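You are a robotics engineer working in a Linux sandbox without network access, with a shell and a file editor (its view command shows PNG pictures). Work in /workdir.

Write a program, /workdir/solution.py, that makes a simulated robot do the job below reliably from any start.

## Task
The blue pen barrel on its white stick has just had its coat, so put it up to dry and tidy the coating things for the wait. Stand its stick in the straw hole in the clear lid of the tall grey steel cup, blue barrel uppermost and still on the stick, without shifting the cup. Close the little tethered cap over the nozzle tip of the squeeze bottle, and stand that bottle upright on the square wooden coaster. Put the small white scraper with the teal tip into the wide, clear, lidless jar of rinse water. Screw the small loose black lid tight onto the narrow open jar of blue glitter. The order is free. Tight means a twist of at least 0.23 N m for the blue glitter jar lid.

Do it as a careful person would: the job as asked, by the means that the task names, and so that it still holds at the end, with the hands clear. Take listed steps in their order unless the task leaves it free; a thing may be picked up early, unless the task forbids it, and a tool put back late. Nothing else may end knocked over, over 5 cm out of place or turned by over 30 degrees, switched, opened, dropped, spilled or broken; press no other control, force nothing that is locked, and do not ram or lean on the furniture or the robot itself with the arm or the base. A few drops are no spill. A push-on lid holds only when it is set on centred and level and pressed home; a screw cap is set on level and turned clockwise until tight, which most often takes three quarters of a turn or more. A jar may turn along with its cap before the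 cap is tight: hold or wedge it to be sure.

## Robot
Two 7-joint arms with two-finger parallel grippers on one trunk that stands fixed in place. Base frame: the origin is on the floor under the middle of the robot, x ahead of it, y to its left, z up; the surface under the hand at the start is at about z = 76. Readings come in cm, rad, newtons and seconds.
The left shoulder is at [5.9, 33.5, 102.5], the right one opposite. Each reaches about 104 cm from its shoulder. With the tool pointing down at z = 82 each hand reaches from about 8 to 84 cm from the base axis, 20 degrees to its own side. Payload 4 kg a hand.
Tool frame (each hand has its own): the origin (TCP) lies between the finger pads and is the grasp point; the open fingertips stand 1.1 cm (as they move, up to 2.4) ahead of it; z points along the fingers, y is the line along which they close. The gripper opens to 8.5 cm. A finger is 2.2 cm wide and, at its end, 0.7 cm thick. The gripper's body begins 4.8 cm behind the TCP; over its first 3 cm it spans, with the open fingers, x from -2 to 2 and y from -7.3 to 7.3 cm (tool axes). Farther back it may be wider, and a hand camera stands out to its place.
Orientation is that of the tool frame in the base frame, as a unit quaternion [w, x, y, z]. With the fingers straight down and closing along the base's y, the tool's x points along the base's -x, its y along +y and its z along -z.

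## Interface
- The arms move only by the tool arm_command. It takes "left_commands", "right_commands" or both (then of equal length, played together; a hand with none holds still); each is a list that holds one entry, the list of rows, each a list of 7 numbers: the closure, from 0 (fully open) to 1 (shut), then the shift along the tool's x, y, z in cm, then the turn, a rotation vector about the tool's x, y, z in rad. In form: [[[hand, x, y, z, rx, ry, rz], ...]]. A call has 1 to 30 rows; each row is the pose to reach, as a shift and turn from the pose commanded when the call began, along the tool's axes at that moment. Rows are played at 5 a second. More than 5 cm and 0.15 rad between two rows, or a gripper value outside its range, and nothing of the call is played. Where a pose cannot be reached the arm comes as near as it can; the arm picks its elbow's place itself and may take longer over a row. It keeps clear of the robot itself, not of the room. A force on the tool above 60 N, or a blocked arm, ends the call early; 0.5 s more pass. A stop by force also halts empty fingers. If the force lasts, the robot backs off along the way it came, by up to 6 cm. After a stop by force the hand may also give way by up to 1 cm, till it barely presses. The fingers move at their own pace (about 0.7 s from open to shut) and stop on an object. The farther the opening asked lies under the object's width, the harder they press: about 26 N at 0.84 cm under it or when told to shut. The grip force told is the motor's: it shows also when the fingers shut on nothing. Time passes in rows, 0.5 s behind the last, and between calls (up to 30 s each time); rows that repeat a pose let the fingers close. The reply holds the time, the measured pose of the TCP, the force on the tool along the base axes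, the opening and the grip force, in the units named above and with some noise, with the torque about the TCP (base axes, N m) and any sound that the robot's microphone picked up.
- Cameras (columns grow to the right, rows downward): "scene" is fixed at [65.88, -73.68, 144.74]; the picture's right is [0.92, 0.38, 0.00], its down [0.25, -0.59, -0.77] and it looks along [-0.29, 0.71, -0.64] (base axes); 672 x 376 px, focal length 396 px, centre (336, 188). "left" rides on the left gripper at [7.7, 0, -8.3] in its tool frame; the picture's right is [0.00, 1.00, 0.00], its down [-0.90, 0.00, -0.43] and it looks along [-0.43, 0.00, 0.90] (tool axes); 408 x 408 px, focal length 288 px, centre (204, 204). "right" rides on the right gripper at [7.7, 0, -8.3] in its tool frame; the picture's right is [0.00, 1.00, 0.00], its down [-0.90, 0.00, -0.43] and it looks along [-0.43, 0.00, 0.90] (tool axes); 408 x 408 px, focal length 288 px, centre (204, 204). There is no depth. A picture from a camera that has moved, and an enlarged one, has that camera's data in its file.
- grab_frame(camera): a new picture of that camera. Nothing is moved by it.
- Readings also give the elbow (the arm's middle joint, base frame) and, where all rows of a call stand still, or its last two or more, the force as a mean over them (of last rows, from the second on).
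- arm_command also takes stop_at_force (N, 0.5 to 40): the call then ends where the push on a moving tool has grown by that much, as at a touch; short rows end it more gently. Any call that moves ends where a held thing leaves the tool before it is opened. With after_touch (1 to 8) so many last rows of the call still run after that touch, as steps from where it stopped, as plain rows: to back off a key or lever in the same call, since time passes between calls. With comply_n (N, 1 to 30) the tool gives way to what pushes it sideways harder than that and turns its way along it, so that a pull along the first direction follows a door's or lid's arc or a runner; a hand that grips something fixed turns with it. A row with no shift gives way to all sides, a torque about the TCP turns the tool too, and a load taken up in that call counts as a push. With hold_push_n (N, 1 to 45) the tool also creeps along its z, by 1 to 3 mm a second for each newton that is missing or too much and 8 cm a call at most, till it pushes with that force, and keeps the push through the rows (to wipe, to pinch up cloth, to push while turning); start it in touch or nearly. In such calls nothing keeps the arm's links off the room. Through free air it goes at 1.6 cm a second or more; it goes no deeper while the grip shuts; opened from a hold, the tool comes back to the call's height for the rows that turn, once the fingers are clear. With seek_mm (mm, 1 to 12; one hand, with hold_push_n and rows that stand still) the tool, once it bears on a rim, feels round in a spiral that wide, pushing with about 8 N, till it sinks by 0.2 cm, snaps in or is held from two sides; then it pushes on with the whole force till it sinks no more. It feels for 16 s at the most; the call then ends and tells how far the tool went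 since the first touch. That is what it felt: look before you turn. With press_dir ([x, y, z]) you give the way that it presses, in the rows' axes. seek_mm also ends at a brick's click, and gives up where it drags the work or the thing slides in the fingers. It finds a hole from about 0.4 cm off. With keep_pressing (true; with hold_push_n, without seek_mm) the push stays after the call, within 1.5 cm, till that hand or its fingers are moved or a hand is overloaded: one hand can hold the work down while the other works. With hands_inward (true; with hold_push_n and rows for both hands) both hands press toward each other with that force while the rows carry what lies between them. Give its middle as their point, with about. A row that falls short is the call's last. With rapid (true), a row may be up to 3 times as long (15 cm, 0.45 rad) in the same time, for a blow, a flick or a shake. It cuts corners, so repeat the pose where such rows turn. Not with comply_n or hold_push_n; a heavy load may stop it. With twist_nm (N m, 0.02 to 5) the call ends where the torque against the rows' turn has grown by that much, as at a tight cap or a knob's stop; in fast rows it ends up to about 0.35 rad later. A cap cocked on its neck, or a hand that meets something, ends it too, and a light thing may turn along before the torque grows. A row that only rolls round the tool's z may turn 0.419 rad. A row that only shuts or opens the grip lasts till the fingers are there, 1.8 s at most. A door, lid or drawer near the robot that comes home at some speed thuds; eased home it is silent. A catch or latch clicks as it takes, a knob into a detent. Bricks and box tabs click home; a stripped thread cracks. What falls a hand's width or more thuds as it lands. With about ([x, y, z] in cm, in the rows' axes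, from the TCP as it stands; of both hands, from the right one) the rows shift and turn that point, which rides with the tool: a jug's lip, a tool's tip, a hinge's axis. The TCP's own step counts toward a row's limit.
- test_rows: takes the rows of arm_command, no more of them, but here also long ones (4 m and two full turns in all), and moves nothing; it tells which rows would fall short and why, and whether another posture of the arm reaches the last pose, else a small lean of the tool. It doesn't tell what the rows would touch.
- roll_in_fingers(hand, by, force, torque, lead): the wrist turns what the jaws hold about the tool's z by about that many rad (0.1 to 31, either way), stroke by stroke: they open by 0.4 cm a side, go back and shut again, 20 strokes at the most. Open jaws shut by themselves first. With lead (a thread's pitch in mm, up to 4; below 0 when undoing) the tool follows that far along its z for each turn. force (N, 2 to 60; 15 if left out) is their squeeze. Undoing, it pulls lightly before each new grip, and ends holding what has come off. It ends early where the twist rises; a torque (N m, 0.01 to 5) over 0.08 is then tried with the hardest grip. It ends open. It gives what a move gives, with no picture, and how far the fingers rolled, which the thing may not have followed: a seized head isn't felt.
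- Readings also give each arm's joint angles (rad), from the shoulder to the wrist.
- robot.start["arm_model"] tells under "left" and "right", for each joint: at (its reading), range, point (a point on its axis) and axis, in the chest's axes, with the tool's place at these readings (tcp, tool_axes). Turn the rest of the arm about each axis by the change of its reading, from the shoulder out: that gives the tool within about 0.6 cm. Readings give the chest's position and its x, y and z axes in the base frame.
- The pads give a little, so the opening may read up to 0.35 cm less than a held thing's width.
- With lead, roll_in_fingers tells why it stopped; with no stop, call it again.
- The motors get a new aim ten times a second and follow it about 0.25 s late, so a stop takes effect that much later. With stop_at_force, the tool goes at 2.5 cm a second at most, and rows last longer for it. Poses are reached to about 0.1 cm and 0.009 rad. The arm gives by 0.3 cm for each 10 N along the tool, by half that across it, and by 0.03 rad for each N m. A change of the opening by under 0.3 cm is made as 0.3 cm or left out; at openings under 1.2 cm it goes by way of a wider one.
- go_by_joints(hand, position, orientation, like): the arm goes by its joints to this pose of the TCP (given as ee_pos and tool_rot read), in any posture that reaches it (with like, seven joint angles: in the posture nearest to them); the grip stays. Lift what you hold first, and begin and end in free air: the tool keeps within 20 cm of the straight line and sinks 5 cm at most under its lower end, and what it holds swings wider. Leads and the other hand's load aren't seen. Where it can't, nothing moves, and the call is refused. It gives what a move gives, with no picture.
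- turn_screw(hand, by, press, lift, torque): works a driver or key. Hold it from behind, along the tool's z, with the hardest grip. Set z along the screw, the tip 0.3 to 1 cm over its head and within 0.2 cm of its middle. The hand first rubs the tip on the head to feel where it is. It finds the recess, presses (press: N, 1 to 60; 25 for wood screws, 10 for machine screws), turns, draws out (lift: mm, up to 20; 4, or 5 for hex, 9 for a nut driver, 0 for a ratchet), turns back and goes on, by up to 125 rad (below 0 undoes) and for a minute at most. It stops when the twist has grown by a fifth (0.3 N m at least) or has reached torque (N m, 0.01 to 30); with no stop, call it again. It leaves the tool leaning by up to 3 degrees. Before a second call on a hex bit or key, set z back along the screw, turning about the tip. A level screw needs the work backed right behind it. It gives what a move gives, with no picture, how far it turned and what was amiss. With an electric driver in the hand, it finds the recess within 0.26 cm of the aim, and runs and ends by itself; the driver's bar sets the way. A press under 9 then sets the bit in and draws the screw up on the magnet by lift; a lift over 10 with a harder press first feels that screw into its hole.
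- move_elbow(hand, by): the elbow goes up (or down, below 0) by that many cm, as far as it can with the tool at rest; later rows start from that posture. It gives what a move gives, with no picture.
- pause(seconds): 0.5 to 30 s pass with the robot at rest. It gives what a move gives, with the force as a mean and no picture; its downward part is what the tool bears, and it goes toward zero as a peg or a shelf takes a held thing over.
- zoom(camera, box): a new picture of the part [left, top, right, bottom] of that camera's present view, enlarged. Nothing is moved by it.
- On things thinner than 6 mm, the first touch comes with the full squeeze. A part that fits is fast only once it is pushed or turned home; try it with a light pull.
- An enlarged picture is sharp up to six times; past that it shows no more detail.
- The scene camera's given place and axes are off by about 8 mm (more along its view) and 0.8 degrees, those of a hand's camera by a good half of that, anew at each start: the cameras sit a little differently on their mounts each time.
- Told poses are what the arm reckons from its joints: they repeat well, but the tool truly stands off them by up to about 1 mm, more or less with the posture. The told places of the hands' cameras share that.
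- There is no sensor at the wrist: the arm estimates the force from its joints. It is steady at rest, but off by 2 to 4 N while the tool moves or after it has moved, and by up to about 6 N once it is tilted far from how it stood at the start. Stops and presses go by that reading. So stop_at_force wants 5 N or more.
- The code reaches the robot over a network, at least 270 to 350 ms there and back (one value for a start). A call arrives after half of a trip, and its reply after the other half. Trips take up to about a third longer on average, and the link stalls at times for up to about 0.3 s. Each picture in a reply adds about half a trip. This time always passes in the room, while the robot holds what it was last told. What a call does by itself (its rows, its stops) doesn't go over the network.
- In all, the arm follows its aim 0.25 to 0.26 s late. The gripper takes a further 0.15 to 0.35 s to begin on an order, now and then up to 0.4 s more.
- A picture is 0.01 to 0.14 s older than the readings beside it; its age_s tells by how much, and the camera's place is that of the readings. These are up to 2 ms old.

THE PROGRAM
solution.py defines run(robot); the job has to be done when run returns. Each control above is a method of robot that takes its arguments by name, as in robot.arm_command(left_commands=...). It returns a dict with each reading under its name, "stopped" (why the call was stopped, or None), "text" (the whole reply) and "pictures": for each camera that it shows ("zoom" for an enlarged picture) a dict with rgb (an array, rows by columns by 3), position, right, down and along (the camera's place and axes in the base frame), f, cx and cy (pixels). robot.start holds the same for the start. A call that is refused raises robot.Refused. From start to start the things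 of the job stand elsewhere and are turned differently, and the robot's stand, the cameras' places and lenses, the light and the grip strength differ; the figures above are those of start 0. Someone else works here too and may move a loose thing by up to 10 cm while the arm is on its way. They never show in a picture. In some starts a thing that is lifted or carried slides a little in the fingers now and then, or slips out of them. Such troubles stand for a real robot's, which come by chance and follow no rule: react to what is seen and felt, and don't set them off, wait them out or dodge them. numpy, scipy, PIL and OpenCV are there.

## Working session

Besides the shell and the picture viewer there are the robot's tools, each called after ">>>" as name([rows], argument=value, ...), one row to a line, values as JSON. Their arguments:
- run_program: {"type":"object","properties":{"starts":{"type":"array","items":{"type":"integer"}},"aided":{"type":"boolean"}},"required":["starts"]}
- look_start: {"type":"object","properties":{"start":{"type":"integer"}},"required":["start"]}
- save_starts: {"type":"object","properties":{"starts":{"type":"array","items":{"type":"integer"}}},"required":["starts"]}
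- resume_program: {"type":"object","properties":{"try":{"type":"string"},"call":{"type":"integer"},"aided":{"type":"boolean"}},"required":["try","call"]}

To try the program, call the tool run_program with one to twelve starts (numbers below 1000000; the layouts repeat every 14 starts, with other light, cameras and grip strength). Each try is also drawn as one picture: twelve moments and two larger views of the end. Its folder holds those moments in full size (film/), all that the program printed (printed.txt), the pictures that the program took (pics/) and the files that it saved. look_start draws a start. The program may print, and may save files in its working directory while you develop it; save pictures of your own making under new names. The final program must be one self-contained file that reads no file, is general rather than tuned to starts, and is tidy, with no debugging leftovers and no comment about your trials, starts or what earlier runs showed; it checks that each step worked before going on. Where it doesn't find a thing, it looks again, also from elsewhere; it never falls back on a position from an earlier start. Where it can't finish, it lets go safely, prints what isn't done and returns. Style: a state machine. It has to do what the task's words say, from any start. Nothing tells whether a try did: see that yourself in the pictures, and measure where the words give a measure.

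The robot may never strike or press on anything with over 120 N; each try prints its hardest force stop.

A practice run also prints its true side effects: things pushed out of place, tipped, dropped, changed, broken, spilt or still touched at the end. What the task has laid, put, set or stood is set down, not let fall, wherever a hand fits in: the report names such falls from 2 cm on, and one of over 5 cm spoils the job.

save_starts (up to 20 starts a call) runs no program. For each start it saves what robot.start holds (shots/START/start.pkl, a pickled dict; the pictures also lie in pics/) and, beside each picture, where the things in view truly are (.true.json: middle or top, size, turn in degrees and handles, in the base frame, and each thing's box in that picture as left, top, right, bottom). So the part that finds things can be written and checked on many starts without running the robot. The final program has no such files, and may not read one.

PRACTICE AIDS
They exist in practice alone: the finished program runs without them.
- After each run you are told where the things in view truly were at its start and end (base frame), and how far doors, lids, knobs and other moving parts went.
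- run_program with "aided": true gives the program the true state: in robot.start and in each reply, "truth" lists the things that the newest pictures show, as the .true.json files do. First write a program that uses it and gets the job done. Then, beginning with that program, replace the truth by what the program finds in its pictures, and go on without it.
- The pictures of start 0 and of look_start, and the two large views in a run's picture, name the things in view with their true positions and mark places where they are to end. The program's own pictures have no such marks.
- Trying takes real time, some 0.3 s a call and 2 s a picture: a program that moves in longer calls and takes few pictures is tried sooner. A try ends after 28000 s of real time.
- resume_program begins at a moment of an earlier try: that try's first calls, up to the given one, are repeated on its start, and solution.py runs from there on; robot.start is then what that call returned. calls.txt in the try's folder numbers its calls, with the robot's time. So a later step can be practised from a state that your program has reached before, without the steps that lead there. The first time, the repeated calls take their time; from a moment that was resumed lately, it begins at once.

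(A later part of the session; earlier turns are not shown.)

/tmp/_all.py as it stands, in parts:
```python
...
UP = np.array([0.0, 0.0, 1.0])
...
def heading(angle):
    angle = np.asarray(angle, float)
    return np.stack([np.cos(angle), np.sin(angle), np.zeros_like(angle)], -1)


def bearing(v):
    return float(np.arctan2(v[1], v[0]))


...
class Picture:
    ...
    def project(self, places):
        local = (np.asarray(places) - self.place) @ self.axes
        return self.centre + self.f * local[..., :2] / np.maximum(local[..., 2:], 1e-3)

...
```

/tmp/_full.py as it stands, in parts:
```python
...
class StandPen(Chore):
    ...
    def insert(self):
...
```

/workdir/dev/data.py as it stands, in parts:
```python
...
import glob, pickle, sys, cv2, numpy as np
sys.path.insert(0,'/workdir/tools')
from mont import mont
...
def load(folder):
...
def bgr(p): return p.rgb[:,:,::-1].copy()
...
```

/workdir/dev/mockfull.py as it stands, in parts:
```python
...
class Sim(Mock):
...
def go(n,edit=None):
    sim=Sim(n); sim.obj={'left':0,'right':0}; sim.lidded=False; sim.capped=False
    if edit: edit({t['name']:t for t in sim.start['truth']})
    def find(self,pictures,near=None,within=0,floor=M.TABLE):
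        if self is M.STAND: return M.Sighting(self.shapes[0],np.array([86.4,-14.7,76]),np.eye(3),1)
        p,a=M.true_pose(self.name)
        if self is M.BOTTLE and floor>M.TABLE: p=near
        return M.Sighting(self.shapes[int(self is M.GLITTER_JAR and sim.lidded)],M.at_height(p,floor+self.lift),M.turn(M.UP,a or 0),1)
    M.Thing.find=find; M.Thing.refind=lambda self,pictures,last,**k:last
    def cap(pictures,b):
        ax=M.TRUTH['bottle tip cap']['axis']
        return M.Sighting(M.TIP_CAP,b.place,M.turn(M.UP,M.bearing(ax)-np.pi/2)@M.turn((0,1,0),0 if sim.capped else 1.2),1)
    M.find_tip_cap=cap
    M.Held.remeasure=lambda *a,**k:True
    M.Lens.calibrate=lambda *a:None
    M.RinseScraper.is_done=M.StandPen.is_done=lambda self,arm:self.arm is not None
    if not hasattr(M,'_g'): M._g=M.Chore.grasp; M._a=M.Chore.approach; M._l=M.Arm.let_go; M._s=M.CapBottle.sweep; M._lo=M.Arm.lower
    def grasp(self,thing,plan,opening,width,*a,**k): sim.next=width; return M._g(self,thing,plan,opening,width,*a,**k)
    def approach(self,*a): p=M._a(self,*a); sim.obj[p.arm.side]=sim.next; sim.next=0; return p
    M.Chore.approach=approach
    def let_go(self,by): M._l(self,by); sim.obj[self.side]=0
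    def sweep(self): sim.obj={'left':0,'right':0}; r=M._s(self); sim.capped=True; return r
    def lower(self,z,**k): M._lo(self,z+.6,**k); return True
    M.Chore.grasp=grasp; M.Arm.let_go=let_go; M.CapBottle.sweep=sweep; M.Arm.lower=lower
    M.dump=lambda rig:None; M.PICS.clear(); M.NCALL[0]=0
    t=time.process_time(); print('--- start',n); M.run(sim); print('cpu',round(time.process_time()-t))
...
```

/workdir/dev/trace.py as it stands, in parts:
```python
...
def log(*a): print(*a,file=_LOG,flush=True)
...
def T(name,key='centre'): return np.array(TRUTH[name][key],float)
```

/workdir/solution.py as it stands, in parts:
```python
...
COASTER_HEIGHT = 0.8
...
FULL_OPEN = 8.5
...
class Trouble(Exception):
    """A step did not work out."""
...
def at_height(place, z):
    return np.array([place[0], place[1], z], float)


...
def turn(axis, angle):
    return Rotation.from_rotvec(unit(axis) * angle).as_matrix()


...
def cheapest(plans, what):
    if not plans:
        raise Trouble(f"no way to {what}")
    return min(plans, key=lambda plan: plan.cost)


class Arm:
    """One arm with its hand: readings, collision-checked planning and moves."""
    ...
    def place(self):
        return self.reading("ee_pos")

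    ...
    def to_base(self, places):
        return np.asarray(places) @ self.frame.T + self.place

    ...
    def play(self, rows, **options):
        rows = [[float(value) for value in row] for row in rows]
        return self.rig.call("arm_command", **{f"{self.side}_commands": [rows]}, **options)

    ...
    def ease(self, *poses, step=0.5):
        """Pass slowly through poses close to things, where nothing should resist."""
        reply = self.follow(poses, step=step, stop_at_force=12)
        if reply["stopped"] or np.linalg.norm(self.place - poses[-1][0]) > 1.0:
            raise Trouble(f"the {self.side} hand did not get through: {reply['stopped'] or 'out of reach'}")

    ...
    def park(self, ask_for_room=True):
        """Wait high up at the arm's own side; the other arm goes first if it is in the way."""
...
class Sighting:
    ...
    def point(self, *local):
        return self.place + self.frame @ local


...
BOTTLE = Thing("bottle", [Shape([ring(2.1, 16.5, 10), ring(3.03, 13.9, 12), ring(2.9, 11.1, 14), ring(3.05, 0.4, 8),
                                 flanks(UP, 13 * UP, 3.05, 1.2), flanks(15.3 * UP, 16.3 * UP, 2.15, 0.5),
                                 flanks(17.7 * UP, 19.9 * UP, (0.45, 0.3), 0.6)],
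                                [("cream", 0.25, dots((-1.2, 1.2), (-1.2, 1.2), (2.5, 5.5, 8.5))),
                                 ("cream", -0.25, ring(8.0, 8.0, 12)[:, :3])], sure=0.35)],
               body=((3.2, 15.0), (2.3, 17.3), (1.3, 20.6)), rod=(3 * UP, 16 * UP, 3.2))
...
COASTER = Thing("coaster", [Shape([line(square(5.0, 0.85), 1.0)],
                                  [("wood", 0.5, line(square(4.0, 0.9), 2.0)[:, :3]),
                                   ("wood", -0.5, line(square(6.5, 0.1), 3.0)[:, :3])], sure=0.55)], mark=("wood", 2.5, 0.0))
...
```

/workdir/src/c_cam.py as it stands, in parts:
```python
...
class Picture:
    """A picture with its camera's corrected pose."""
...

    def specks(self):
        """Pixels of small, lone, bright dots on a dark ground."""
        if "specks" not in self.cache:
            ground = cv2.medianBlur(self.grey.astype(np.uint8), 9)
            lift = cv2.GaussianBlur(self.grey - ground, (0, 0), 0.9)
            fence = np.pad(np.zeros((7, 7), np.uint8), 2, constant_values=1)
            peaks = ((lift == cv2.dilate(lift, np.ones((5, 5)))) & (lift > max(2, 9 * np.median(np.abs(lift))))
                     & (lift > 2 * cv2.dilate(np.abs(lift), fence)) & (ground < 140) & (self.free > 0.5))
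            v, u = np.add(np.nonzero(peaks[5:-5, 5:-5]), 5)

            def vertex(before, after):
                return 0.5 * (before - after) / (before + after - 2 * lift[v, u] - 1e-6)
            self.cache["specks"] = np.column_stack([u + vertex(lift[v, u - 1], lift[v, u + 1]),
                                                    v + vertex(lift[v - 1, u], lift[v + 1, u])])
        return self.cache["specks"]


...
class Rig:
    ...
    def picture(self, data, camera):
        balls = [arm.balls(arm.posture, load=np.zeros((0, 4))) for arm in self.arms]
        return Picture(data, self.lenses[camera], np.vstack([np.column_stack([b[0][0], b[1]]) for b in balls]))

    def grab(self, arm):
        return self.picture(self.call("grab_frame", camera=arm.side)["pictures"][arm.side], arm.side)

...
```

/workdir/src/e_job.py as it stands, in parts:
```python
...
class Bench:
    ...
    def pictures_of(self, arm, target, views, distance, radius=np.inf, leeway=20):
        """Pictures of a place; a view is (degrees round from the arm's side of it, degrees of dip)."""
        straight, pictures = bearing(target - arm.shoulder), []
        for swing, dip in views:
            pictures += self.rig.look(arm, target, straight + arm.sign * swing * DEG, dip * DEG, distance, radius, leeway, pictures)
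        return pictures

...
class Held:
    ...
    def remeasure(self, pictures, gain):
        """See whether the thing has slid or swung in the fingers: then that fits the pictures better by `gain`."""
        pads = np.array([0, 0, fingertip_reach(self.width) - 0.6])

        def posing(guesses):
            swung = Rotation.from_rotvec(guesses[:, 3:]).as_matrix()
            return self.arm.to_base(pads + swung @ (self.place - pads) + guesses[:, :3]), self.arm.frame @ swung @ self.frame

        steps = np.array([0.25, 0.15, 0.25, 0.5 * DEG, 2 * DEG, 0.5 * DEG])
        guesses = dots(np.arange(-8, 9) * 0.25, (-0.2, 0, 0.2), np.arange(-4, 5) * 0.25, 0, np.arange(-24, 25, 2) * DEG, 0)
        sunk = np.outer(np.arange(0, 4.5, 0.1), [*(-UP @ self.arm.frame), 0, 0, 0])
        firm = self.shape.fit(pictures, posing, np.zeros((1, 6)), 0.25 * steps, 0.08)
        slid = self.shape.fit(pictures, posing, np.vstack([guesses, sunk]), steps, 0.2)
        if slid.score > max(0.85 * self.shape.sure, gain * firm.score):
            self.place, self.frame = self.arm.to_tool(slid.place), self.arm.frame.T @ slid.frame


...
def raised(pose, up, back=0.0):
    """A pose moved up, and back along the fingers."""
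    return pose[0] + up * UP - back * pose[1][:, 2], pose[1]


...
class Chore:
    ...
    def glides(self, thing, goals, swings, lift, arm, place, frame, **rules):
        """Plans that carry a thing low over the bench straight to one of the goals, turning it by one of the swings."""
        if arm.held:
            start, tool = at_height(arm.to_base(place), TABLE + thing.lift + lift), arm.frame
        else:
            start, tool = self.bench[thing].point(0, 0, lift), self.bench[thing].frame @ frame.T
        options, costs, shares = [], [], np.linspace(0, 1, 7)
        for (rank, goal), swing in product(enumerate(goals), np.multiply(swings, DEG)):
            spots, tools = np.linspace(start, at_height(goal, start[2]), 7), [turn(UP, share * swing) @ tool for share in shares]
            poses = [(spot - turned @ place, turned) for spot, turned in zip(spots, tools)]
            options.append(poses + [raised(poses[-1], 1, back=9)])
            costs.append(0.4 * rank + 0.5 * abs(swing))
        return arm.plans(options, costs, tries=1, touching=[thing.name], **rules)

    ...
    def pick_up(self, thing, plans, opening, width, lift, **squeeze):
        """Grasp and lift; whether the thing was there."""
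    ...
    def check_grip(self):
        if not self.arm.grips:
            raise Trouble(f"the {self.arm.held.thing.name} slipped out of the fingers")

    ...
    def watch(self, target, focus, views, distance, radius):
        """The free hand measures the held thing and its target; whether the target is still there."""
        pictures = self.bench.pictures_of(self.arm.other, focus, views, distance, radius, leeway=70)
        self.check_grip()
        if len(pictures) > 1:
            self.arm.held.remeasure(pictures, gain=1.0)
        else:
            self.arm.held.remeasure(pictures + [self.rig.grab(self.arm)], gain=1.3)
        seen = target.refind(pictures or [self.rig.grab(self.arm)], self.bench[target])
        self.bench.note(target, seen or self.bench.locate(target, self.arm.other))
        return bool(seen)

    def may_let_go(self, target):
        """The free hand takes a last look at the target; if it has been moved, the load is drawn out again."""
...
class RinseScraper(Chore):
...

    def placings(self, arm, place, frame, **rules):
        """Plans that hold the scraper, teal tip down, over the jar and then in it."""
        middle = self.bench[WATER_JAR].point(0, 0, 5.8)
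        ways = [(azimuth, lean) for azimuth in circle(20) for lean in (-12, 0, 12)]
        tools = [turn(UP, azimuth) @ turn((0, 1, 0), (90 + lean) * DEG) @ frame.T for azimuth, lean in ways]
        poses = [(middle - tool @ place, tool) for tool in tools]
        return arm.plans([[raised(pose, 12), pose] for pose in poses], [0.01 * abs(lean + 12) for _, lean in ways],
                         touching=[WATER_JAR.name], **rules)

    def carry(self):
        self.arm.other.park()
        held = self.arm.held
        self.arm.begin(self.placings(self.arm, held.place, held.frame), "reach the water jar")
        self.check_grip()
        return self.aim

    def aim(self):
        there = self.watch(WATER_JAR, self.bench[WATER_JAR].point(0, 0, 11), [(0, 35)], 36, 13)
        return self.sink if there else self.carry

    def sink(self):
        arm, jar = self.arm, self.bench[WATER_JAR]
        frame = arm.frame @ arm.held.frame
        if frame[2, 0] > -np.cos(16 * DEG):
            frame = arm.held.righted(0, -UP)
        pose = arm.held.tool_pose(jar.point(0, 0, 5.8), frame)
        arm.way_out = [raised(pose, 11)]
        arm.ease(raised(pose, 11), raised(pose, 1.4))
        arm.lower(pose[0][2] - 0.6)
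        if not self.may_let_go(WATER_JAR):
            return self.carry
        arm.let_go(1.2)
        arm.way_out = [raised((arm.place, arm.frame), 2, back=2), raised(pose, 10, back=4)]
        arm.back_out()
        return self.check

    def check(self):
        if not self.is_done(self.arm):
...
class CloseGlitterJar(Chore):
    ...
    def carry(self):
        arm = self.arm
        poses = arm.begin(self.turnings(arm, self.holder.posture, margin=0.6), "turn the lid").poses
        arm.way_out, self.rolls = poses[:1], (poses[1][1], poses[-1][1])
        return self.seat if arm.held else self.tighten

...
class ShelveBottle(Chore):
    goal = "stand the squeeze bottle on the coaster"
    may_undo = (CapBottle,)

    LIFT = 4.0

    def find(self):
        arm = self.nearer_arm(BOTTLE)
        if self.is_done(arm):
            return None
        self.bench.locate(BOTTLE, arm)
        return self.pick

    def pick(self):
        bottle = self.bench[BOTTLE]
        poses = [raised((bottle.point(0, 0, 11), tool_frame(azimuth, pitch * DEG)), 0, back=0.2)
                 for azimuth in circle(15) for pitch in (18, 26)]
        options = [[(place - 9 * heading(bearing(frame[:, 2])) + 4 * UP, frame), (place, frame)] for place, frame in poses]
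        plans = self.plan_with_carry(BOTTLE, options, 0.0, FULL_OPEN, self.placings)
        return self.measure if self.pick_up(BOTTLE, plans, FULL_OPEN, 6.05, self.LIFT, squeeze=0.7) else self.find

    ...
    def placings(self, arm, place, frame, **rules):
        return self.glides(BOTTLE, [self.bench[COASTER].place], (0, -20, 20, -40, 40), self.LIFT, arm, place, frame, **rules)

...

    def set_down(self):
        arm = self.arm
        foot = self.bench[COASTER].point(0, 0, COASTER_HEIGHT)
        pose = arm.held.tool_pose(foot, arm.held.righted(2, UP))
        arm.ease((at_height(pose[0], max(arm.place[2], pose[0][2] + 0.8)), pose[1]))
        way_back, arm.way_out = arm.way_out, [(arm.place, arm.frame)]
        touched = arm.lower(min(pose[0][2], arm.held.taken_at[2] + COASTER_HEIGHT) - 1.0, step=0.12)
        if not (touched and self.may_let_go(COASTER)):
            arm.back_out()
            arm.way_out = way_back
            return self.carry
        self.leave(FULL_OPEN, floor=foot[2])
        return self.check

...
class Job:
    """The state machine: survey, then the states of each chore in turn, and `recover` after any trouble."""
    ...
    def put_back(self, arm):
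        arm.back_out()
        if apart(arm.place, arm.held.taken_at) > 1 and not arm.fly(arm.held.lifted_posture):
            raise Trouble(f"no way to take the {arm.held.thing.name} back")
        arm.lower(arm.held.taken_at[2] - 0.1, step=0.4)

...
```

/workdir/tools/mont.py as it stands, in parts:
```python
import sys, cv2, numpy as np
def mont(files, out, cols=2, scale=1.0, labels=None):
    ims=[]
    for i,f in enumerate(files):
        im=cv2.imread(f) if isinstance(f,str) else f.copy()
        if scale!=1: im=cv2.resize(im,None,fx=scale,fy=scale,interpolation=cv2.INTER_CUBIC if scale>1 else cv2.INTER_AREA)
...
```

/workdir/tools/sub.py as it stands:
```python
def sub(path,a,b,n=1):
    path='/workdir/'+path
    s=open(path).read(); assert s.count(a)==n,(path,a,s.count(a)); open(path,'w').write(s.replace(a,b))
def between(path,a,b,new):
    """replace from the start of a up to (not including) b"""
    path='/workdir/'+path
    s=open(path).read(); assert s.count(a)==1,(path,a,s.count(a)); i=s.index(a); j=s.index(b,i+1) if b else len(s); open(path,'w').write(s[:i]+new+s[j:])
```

View /workdir/view/a.png

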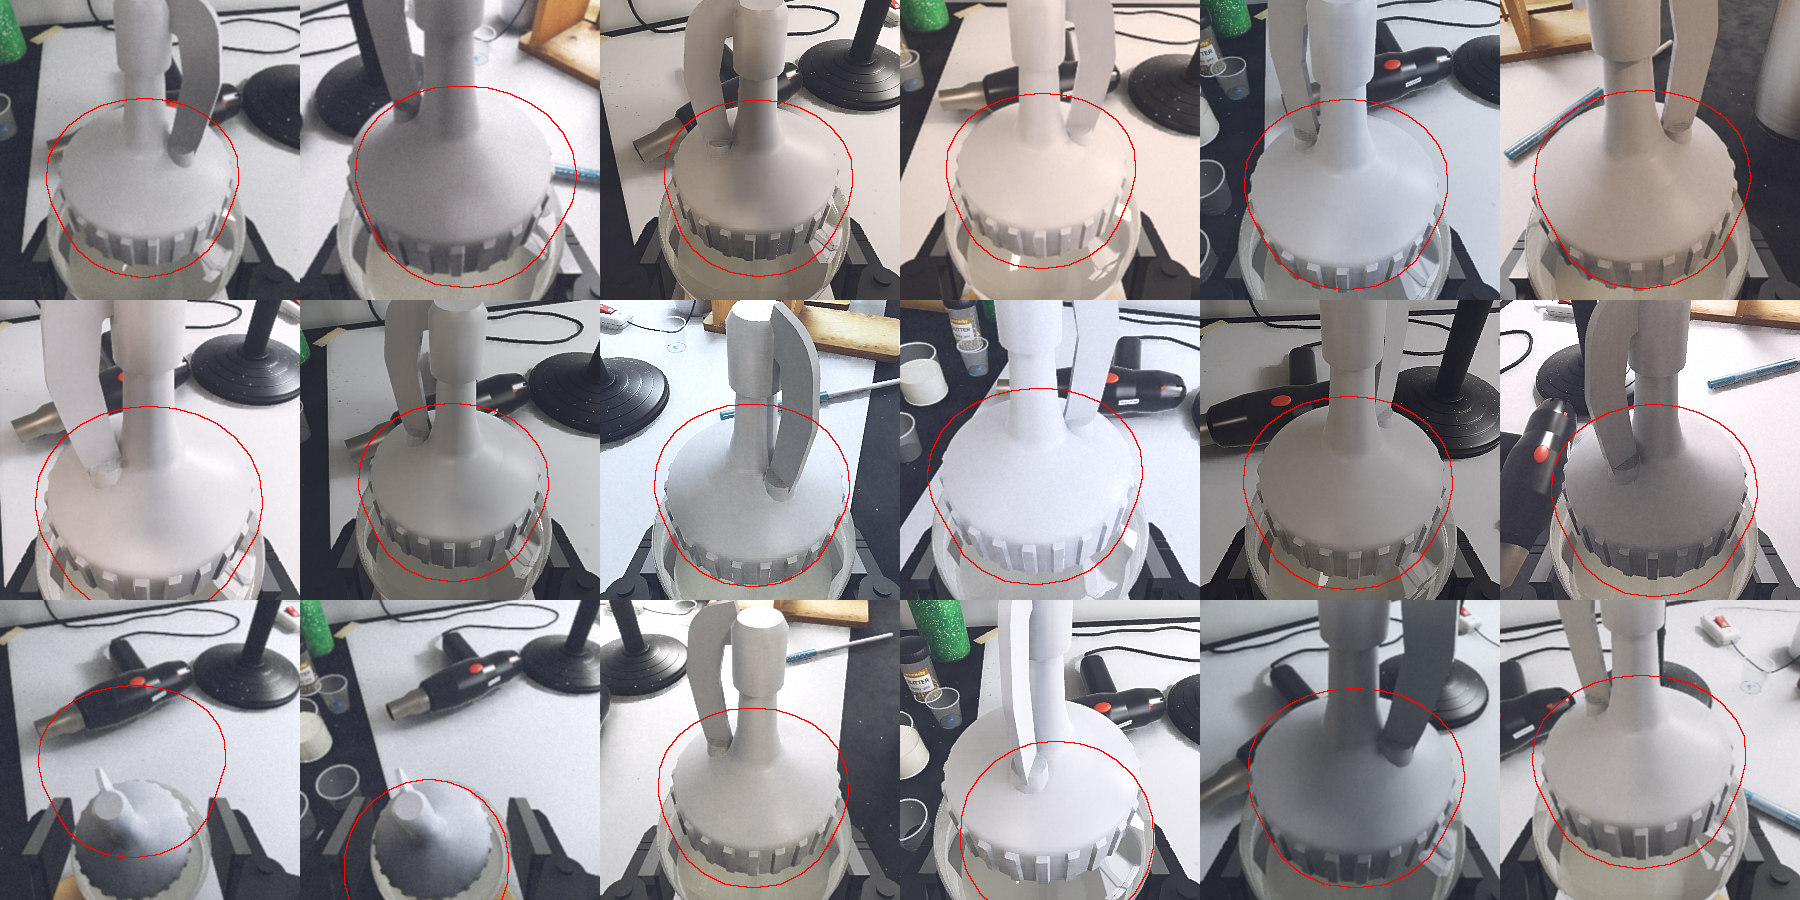

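```bash
cd /workdir; cat > dev/t_slide.py <<'E'
import sys,glob,os,re; sys.path.insert(0,'/workdir/dev')
from data import *
def fine(p): return cv2.GaussianBlur(p.grey,(0,0),1.2)-cv2.GaussianBlur(p.grey,(0,0),8)
for f in sorted(glob.glob('/workdir/runs/01[36]_*')):
    P,d=load(os.path.basename(f)); ref=None
    for p in P:
        if p.tag=='ShelveBottle.pick': ref=p; first=None
        if p.tag.startswith('ShelveBottle') and p.held and first is None: first=list(p.held.values())[0]
        if p.tag=='ShelveBottle.aim' and p.camera in p.held:
            hp,hf,_=ref.hands[p.camera]; _,pl,fr=first; place=hp+hf@pl
            spot=place+15.9*UP+2.1*heading(bearing(ref.place-place)); u,v=ref.project(spot).astype(int); out=''
            for L in (lambda p:p.grey,fine):
                r=cv2.matchTemplate(L(p),L(ref)[v-28:v+28,u-55:u+55],cv2.TM_CCOEFF_NORMED); _,s,_,(a,b)=cv2.minMaxLoc(r)
                r2=r.copy(); r2[max(0,b-9):b+10]=0
                out+=f' | {s:.2f} (else {r2.max():.2f}) du={a+55-u} dv={b+28-v}'
            print(os.path.basename(f),(u,v),'px/cm',(ref.project(spot-UP)-ref.project(spot))[1].round(),out)
E
python3 dev/t_slide.py | sed 's/np.int64//g'; for d in runs/013_* runs/016_*; do awk '/== ShelveBottle.aim/{f=1} /== ShelveBottle.set/{f=0} f&&/fit bottle/{printf "%s ", $5}' $d/trace.txt; echo -n "| "; done
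```

```text
013_start31 ((199), (296)) px/cm 15.0  | 0.66 (else 0.60) du=154 dv=-116 | 0.77 (else 0.56) du=-1 dv=0
013_start32 ((211), (308)) px/cm 15.0  | 0.40 (else 0.38) du=57 dv=0 | 0.45 (else 0.33) du=0 dv=0
013_start33 ((208), (288)) px/cm 16.0  | 0.79 (else 0.72) du=101 dv=-144 | 0.84 (else 0.61) du=-2 dv=1
013_start34 ((198), (287)) px/cm 16.0  | 0.89 (else 0.52) du=-5 dv=0 | 0.85 (else 0.49) du=-5 dv=0
013_start35 ((200), (308)) px/cm 14.0  | 0.72 (else 0.60) du=-8 dv=1 | 0.82 (else 0.50) du=-8 dv=0
013_start36 ((199), (304)) px/cm 16.0  | 0.92 (else 0.52) du=0 dv=0 | 0.94 (else 0.56) du=0 dv=0
013_start37 ((205), (331)) px/cm 14.0  | 0.72 (else 0.53) du=-4 dv=-1 | 0.80 (else 0.56) du=-3 dv=-2
013_start38 ((207), (299)) px/cm 14.0  | 0.72 (else 0.55) du=5 dv=0 | 0.86 (else 0.54) du=5 dv=-1
013_start39 ((204), (305)) px/cm 14.0  | 0.63 (else 0.58) du=1 dv=0 | 0.82 (else 0.51) du=2 dv=0
013_start40 ((197), (306)) px/cm 16.0  | 0.86 (else 0.67) du=-2 dv=-1 | 0.83 (else 0.34) du=-2 dv=-1
013_start41 ((202), (309)) px/cm 15.0  | 0.60 (else 0.58) du=151 dv=31 | 0.46 (else 0.31) du=-1 dv=-2
013_start42 ((208), (313)) px/cm 14.0  | 0.95 (else 0.65) du=-4 dv=-1 | 0.91 (else 0.58) du=-4 dv=-1
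016_start43 ((191), (275)) px/cm 17.0  | 0.66 (else 0.65) du=4 dv=51 | 0.62 (else 0.46) du=118 dv=-135
016_start43 ((191), (275)) px/cm 17.0  | 0.65 (else 0.59) du=5 dv=51 | 0.48 (else 0.47) du=141 dv=-151
016_start43 ((203), (307)) px/cm 14.0  | 0.91 (else 0.46) du=5 dv=-2 | 0.93 (else 0.39) du=5 dv=-2
016_start44 ((198), (309)) px/cm 15.0  | 0.62 (else 0.46) du=14 dv=59 | 0.56 (else 0.44) du=13 dv=59
016_start45 ((207), (307)) px/cm 16.0  | 0.79 (else 0.52) du=-8 dv=0 | 0.89 (else 0.55) du=-8 dv=-1
016_start46 ((197), (285)) px/cm 18.0  | 0.67 (else 0.48) du=0 dv=1 | 0.60 (else 0.31) du=0 dv=1
016_start47 ((208), (288)) px/cm 14.0  | 0.72 (else 0.70) du=103 dv=-142 | 0.85 (else 0.60) du=5 dv=-1
016_start48 ((207), (283)) px/cm 16.0  | 0.84 (else 0.52) du=-8 dv=1 | 0.80 (else 0.39) du=-8 dv=1
016_start49 ((197), (295)) px/cm 14.0  | 0.79 (else 0.68) du=4 dv=0 | 0.79 (else 0.53) du=4 dv=-1
016_start50 ((213), (340)) px/cm 12.0  | 0.87 (else 0.57) du=-1 dv=-1 | 0.87 (else 0.32) du=-1 dv=-1
016_start51 ((214), (313)) px/cm 14.0  | 0.70 (else 0.63) du=-1 dv=14 | 0.63 (else 0.55) du=76 dv=-152
016_start52 ((204), (283)) px/cm 14.0  | 0.77 (else 0.58) du=-3 dv=0 | 0.88 (else 0.57) du=-3 dv=0
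016_start53 ((192), (281)) px/cm 17.0  | 0.79 (else 0.79) du=-137 dv=-99 | 0.75 (else 0.41) du=5 dv=-1
016_start54 ((201), (296)) px/cm 15.0  | 0.84 (else 0.61) du=-3 dv=-1 | 0.78 (else 0.32) du=-3 dv=-1
0.40 0.41 | 0.42 0.47 | 0.46 0.48 | 0.28 0.31 | 0.33 0.40 | 0.41 0.45 | 0.37 0.40 | 0.42 0.46 | 0.36 0.45 | 0.29 0.31 | 0.37 0.38 | 0.43 0.46 | 0.20 0.31 0.31 0.36 0.36 0.40 | 0.25 0.43 | 0.36 0.39 | 0.38 0.39 | 0.43 0.45 | 0.25 0.32 | 0.38 0.40 | 0.40 0.43 | 0.48 0.48 | 0.38 0.40 | 0.39 0.43 | 0.31 0.30 | 
```

```bash
cd /workdir; cat > /tmp/v.py <<'E'
import sys; sys.path.insert(0,'/workdir/dev')
from data import *
rows=[]
for f in ('016_start44','016_start51','013_start32','013_start41'):
    P,d=load(f); ref=[p for p in P if p.tag=='ShelveBottle.pick'][-1]; aim=[p for p in P if p.tag=='ShelveBottle.aim' and p.camera in p.held][0]
    rows.append(np.vstack([bgr(ref),bgr(aim)]))
cv2.imwrite('/workdir/view/a.png',np.hstack(rows))
E
python3 /tmp/v.py
```

```text
(no output)
```

View /workdir/view/a.png

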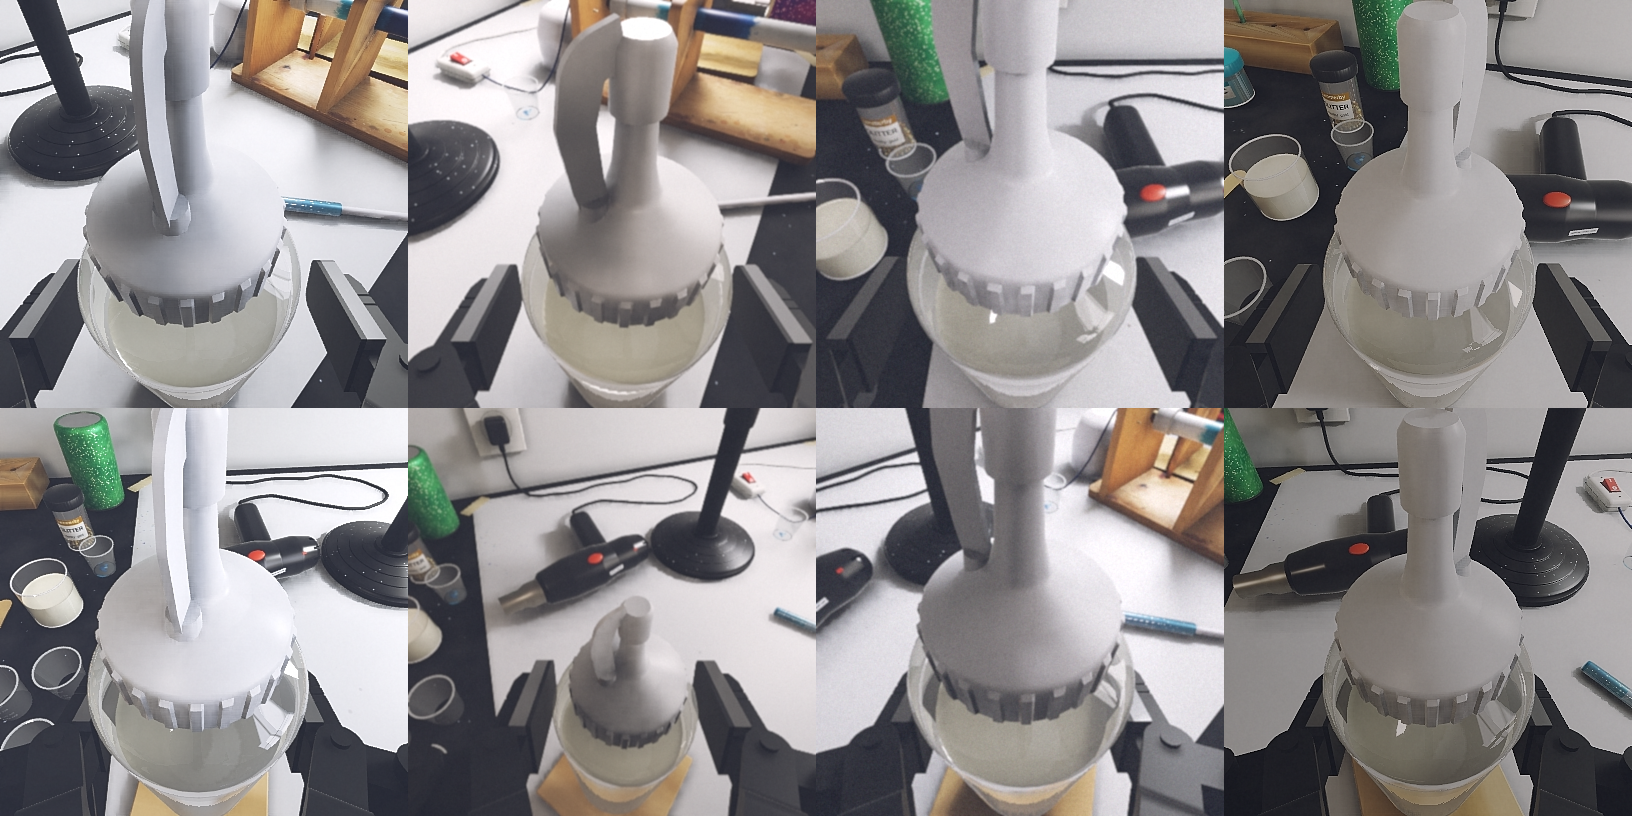

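```bash
cd /workdir; awk '/== ShelveBottle.pick/{f=1} f' runs/016_start51/trace.txt | awk '/== ShelveBottle.check/{exit} 1' | tail -n +8 | cut -c1-150; for d in runs/013_* runs/016_*; do awk '/== StandPen.aim/{f=1} /== StandPen.ins/{f=0} f&&/fit pen/{printf "%s ", $5}' $d/trace.txt; echo -n "| "; done; echo; for d in runs/013_* runs/016_*; do awk '/== RinseScraper.aim/{f=1} /== RinseScraper.sink/{f=0} f&&/fit scraper/{printf "%s ", $5}' $d/trace.txt; echo -n "| "; done; cat tools/slides.py
```

```text
[181] grab_frame right #44
   fit bottle0 pics=[44] 0.39 at [59.92 -9.94 76.  ] 0.1s
   fit bottle0 pics=[44] 0.39 at [59.92 -9.94 76.  ] 0.1s
[182 t=481.8] arm r p=[59.87 -9.94 87.12] F=[1.  0.4 1.4] T=[ 0.17 -0.25 -0.37] w=6.48 gf=0.2  
[183 t=483.4] arm r p=[59.84 -9.95 87.15] F=[ 1.1 -0.2  2.8] T=[ 0.2  -0.44 -0.41] w=5.95 gf=22.5  
[184 t=485.8] arm r p=[59.93 -9.94 91.28] F=[1.9 0.6 3.6] T=[-0.03 -0.15 -0.21] w=5.95 gf=26.3  
== ShelveBottle.measure cpu=37
[185 t=497.2] go_ l p=[59.18 31.26 97.39] F=[ 3.7 -0.3  4.6] T=[ 0.5  -0.05 -0.25] w=5.83 gf=0.1 dq=0.03  
[186] zoom left #45
   fit bottle0 pics=[45] 0.33 UNSURE at [ 60.12 -10.25  80.14] 0.1s
   fit bottle0 pics=[45] 0.67 at [ 60.3  -10.54  76.16] 0.3s
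== ShelveBottle.carry cpu=37
[187 t=502.1] go_ l p=[ 29.91  50.02 112.02] F=[-1.3  0.6  1.3] T=[ 0.24 -0.41 -0.03] w=5.83 gf=0.1 dq=0.08  
[188 t=508.9] arm r p=[59.8   0.37 94.99] F=[ 0.1  1.6 -1.4] T=[-0.04 -0.22 -0.25] w=5.95 gf=25.9 {'stop_at_force': 12} 
[189 t=513.8] arm r p=[59.82  9.62 95.  ] F=[ 1.9  0.2 -3.1] T=[-0.12 -0.24 -0.13] w=5.95 gf=26.3 {'stop_at_force': 12} 
== ShelveBottle.aim cpu=37
[190 t=517.4] go_ l p=[49.04 32.83 95.63] F=[0.5 1.3 4.7] T=[0.4  0.29 0.03] w=5.83 gf=0.1 dq=0.02  
[191] zoom left #46
[192] grab_frame right #47
   fit bottle0 pics=[46, 47] 0.48 at [60.55  9.36 79.78] 0.1s
   fit bottle0 pics=[46, 47] 0.48 at [60.61  9.23 79.74] 0.5s
   fit coaster0 pics=[46] 0.85 at [60.39  9.24 76.  ] 0.0s
   fit coaster0 pics=[46] 0.85 at [60.4   9.23 76.  ] 0.1s
== ShelveBottle.set_down cpu=38
[193 t=520.2] arm r p=[59.85  9.63 95.01] F=[ 1.1  1.  -2.6] T=[-0.1  -0.14 -0.2 ] w=5.95 gf=25.7 {'stop_at_force': 12} 
[194 t=526.7] arm r p=[59.86  9.6  92.07] F=[ 1.5  2.  -0.5] T=[-0.28  0.2  -0.25] w=5.95 gf=25.9 {'stop_at_force': 5.5} ['stopped in row 28 (right ha
[195] grab_frame left #48
   fit coaster0 pics=[48] 0.70 at [60.41  9.21 76.  ] 0.1s
   fit coaster0 pics=[48] 0.70 at [60.41  9.2  76.  ] 0.2s
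[196 t=530.1] arm r p=[59.86  9.57 92.07] F=[1.5 0.4 1. ] T=[-0.16  0.09 -0.26] w=8.53 gf=0.0  
[197 t=533.0] arm r p=[52.22 12.4  97.09] F=[1.8 0.9 0.2] T=[-0.29 -0.05 -0.19] w=8.53 gf=0.1  
0.69 0.75 | 0.51 0.74 | 0.60 0.74 | 0.94 0.94 | 0.72 0.73 | 0.67 0.77 | 0.75 0.77 | 0.63 0.67 | 0.82 0.96 | 0.65 0.74 | 0.69 0.74 | 0.76 0.79 | 0.69 0.74 | 0.93 0.94 | 0.58 0.77 | 0.65 0.74 | 0.71 0.74 | 0.68 0.94 | 0.73 0.76 | 0.73 0.78 | 0.68 0.73 | 0.63 0.71 | 0.76 0.93 | 0.71 0.74 | 
0.92 1.08 | 0.89 0.99 | 1.06 1.09 | 1.06 1.13 | 0.97 1.01 | 0.85 1.10 | 0.86 1.10 | 1.11 1.14 | 0.87 1.04 | 0.65 1.11 | 0.81 0.91 | 1.02 1.06 | 0.85 0.91 | 1.06 1.10 | 1.11 1.12 | 1.01 1.04 | 1.11 1.14 | 1.00 1.06 | 1.01 1.11 | 0.80 1.14 | 1.05 1.10 | 1.10 1.13 | 0.68 1.03 | 0.74 1.07 | import sys,glob; sys.path.insert(0,'/workdir/dev')
from data import *
for f in sys.argv[1:]:
    d=pickle.load(open(f+'/dump.pkl','rb')); out=[]; done=set()
    for p in d['pics']:
        for side,(name,place,frame) in p['held'].items():
            key,off={'scraper':('silicone scraper',(0,0,0)),'bottle':('squeeze bottle',(0,0,8.2)),'pen':('pen stick',(9.5-STICK_GRIP,0,0))}.get(name,(None,0))
            t=p['truth'].get(key)
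            if t and t['n']==p['n'] and name not in done:
                pl,R,_=p['hands'][side]; done.add(name); out.append(f"{name[:3]}{(np.array(t['centre'])-(pl+R@(place+frame@off))).round(1)} t{t.get('tilt')}")
    print(f[-2:],*out)
```

```bash
cd /workdir; cp -r src /tmp/src016; cat > /tmp/e.py <<'E'
import sys; sys.path.insert(0,'/workdir/tools')
from sub import *
J='src/e_job.py'
sub('src/c_cam.py','''    def specks(self):
''','''    def drift(self, later, pixel, reach=10):
        """By how many pixels the detail round a pixel has moved in a later picture; inf if it is out of reach."""
        def detail(picture, width, height):
            layer = cv2.GaussianBlur(picture.grey, (0, 0), 1.2) - cv2.GaussianBlur(picture.grey, (0, 0), 8)
            return cv2.getRectSubPix(layer, (width, height), tuple(map(float, pixel)))

        likeness = cv2.matchTemplate(detail(later, 110 + 2 * reach, 56 + 2 * reach), detail(self, 110, 56), cv2.TM_CCOEFF_NORMED)
        _, best, _, corner = cv2.minMaxLoc(likeness)
        return np.subtract(corner, reach) if best > 0.6 else np.full(2, np.inf)

    def specks(self):
''')
sub(J,'''        sunk = np.outer(np.arange(0, 4.5, 0.1), [*(-UP @ self.arm.frame), 0, 0, 0])
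''','')
sub(J,'np.vstack([guesses, sunk])','guesses')
sub(J,'''        options, costs, shares = [], [], np.linspace(0, 1, 7)
''','''        options, costs, shares = [], [], np.linspace(0, 1, 11)
''')
sub(J,'''            spots, tools = np.linspace(start, at_height(goal, start[2]), 7), [turn(UP, share * swing) @ tool for share in shares]
''','''            spots = start + np.outer(shares, at_height(goal, start[2]) - start)
            tools = [turn(UP, share * swing) @ tool for share in shares]
''')
sub(J,'''gain=1.3)
        seen = target.refind''','''gain=1.3)
        return self.is_there(target, pictures)

    def is_there(self, target, pictures):
        """Whether the target shows where it was; if not, the free hand looks for it."""
        seen = target.refind''')
sub(J,'''    LIFT = 4.0
''','''    LIFT = 1.8

    def __init__(self, bench):
        super().__init__(bench)
        self.view, self.drift = None, 0.0
''')
between(J,'''        return self.measure if self.pick_up(BOTTLE''','''    def placings(self, arm, place, frame, **rules):
        return self.glides(BOTTLE''','''        if not self.pick_up(BOTTLE, plans, FULL_OPEN, 6.05, lift=0.2, squeeze=0.7):
            return self.find
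        self.view, self.drift = self.rig.grab(self.arm), 0.0
        return self.carry

''')
between(J,'''    def carry(self):
        arm = self.arm
        arm.other.park()
        poses = cheapest(self.placings''','''    def set_down''','''    def carry(self):
        """In short hops with a look after each: a bottle that has sunk in the fingers would shove the coaster away."""
        arm = self.arm
        arm.other.park()
        poses = cheapest(self.placings(arm, arm.held.place, arm.held.frame, margin=0.0), "reach the coaster").poses
        arm.way_out.insert(0, raised(poses[0], self.LIFT))
        for pose in poses[:-1]:
            arm.ease(pose)
            self.check_grip()
            if self.has_slid():
                arm.way_out.insert(0, raised(pose, self.LIFT))
                raise Trouble("the bottle has slid in the fingers")
        return self.aim

    def has_slid(self):
        """Whether the ribs of the bottle's top have moved in the hand's own pictures."""
        arm, before = self.arm, self.view
        self.view = self.rig.grab(arm)
        top = arm.to_base(arm.held.place) + 15.9 * UP
        self.drift += before.drift(self.view, self.view.project(top + 2.1 * heading(bearing(self.view.place - top))))
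        return np.linalg.norm(self.drift) > 7

    def aim(self):
        pictures = self.bench.pictures_of(self.arm.other, self.bench[COASTER].point(0, 0, 5), [(0, 40)], 38, 13, leeway=70)
        self.check_grip()
        return self.set_down if self.is_there(COASTER, pictures) else self.carry

''')
sub(J,'''arm.lower(min(pose[0][2], arm.held.taken_at[2] + COASTER_HEIGHT) - 1.0, step=0.12)''','arm.lower(pose[0][2] - 1.0, step=0.12)')
sub(J,'arm.ease((at_height(pose[0], max(arm.place[2], pose[0][2] + 0.8)), pose[1]))','arm.ease((at_height(pose[0], arm.place[2]), pose[1]))')
sub(J,'- 0.1, step=0.4)','- 0.1, step=0.25)')
E
python3 /tmp/e.py
cat > dev/slips.py <<'E'

# ---- dev: loosen the grip on the bottle once, at a chosen hop, to practise the recovery
_hop=[0]; _ease=Arm.ease; _drift=Picture.drift
def _ease_slip(self,*poses,**o):
    if self.held and self.held.thing is BOTTLE:
        when={29:7,41:1,31:8,37:9,42:6,26:11}.get(round(T('rinse water jar')[1]),7)
        if _hop[0]==when:
            log('   SLIP',self.place); c=self.closure
            self.play([[max(0,1-(self.width+0.6)/FULL_OPEN),0,0,0,0,0,0]]*2); self.play([[c,0,0,0,0,0,0]]*2)
        _hop[0]+=1
    return _ease(self,*poses,**o)
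Arm.ease=_ease_slip
_init=Job.__init__
def _only(self,robot):
    _init(self,robot); self.chores=[c for c in self.chores if isinstance(c,ShelveBottle)]; self.chore=self.chores[0]
Job.__init__=_only
E
cat >> dev/full.py <<'E'
_mml=cv2.minMaxLoc
def _mml_logged(a):
    r=_mml(a); log(f'   drift {r[1]:.2f} {np.subtract(r[3],10)}'); return r
cv2.minMaxLoc=_mml_logged
E
sed -i 's/    M.Held.remeasure=lambda \*a,\*\*k:True/    M.Held.remeasure=lambda *a,**k:True; M.Picture.drift=lambda *a:np.zeros(2)/' dev/mockfull.py
(python3 dev/mockfull.py 0 1 2 3 4 5 6 > /tmp/m1.txt 2>&1 & sleep 2; python3 dev/mockfull.py 7 8 9 10 11 12 13 > /tmp/m2.txt 2>&1; wait); cat /tmp/m1.txt /tmp/m2.txt | grep -v '^Done' | tr '\n' ' ' | sed 's/--- /\n/g'
cat src/*.py dev/trace.py dev/full.py dev/slips.py > solution.py
```

```text
start 0 clock 513.2 calls 221 pics 62 cpu 17 
start 1 clock 583.9 calls 252 pics 69 cpu 17 
start 2 clock 492.6 calls 218 pics 62 cpu 16 
start 3 clock 565.4 calls 252 pics 69 cpu 30 
start 4 clock 481.9 calls 213 pics 62 cpu 17 
start 5 clock 501.9 calls 219 pics 62 cpu 16 
start 6 clock 528.5 calls 232 pics 65 cpu 15 
start 7 clock 509.8 calls 224 pics 62 cpu 12 
start 8 clock 505.6 calls 221 pics 62 cpu 13 
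start 9 clock 573.6 calls 253 pics 69 cpu 19 
start 10 clock 478.2 calls 217 pics 62 cpu 22 
start 11 clock 555.2 calls 249 pics 69 cpu 23 
start 12 clock 478.3 calls 212 pics 62 cpu 17 
start 13 clock 541.6 calls 246 pics 69 cpu 24 
```

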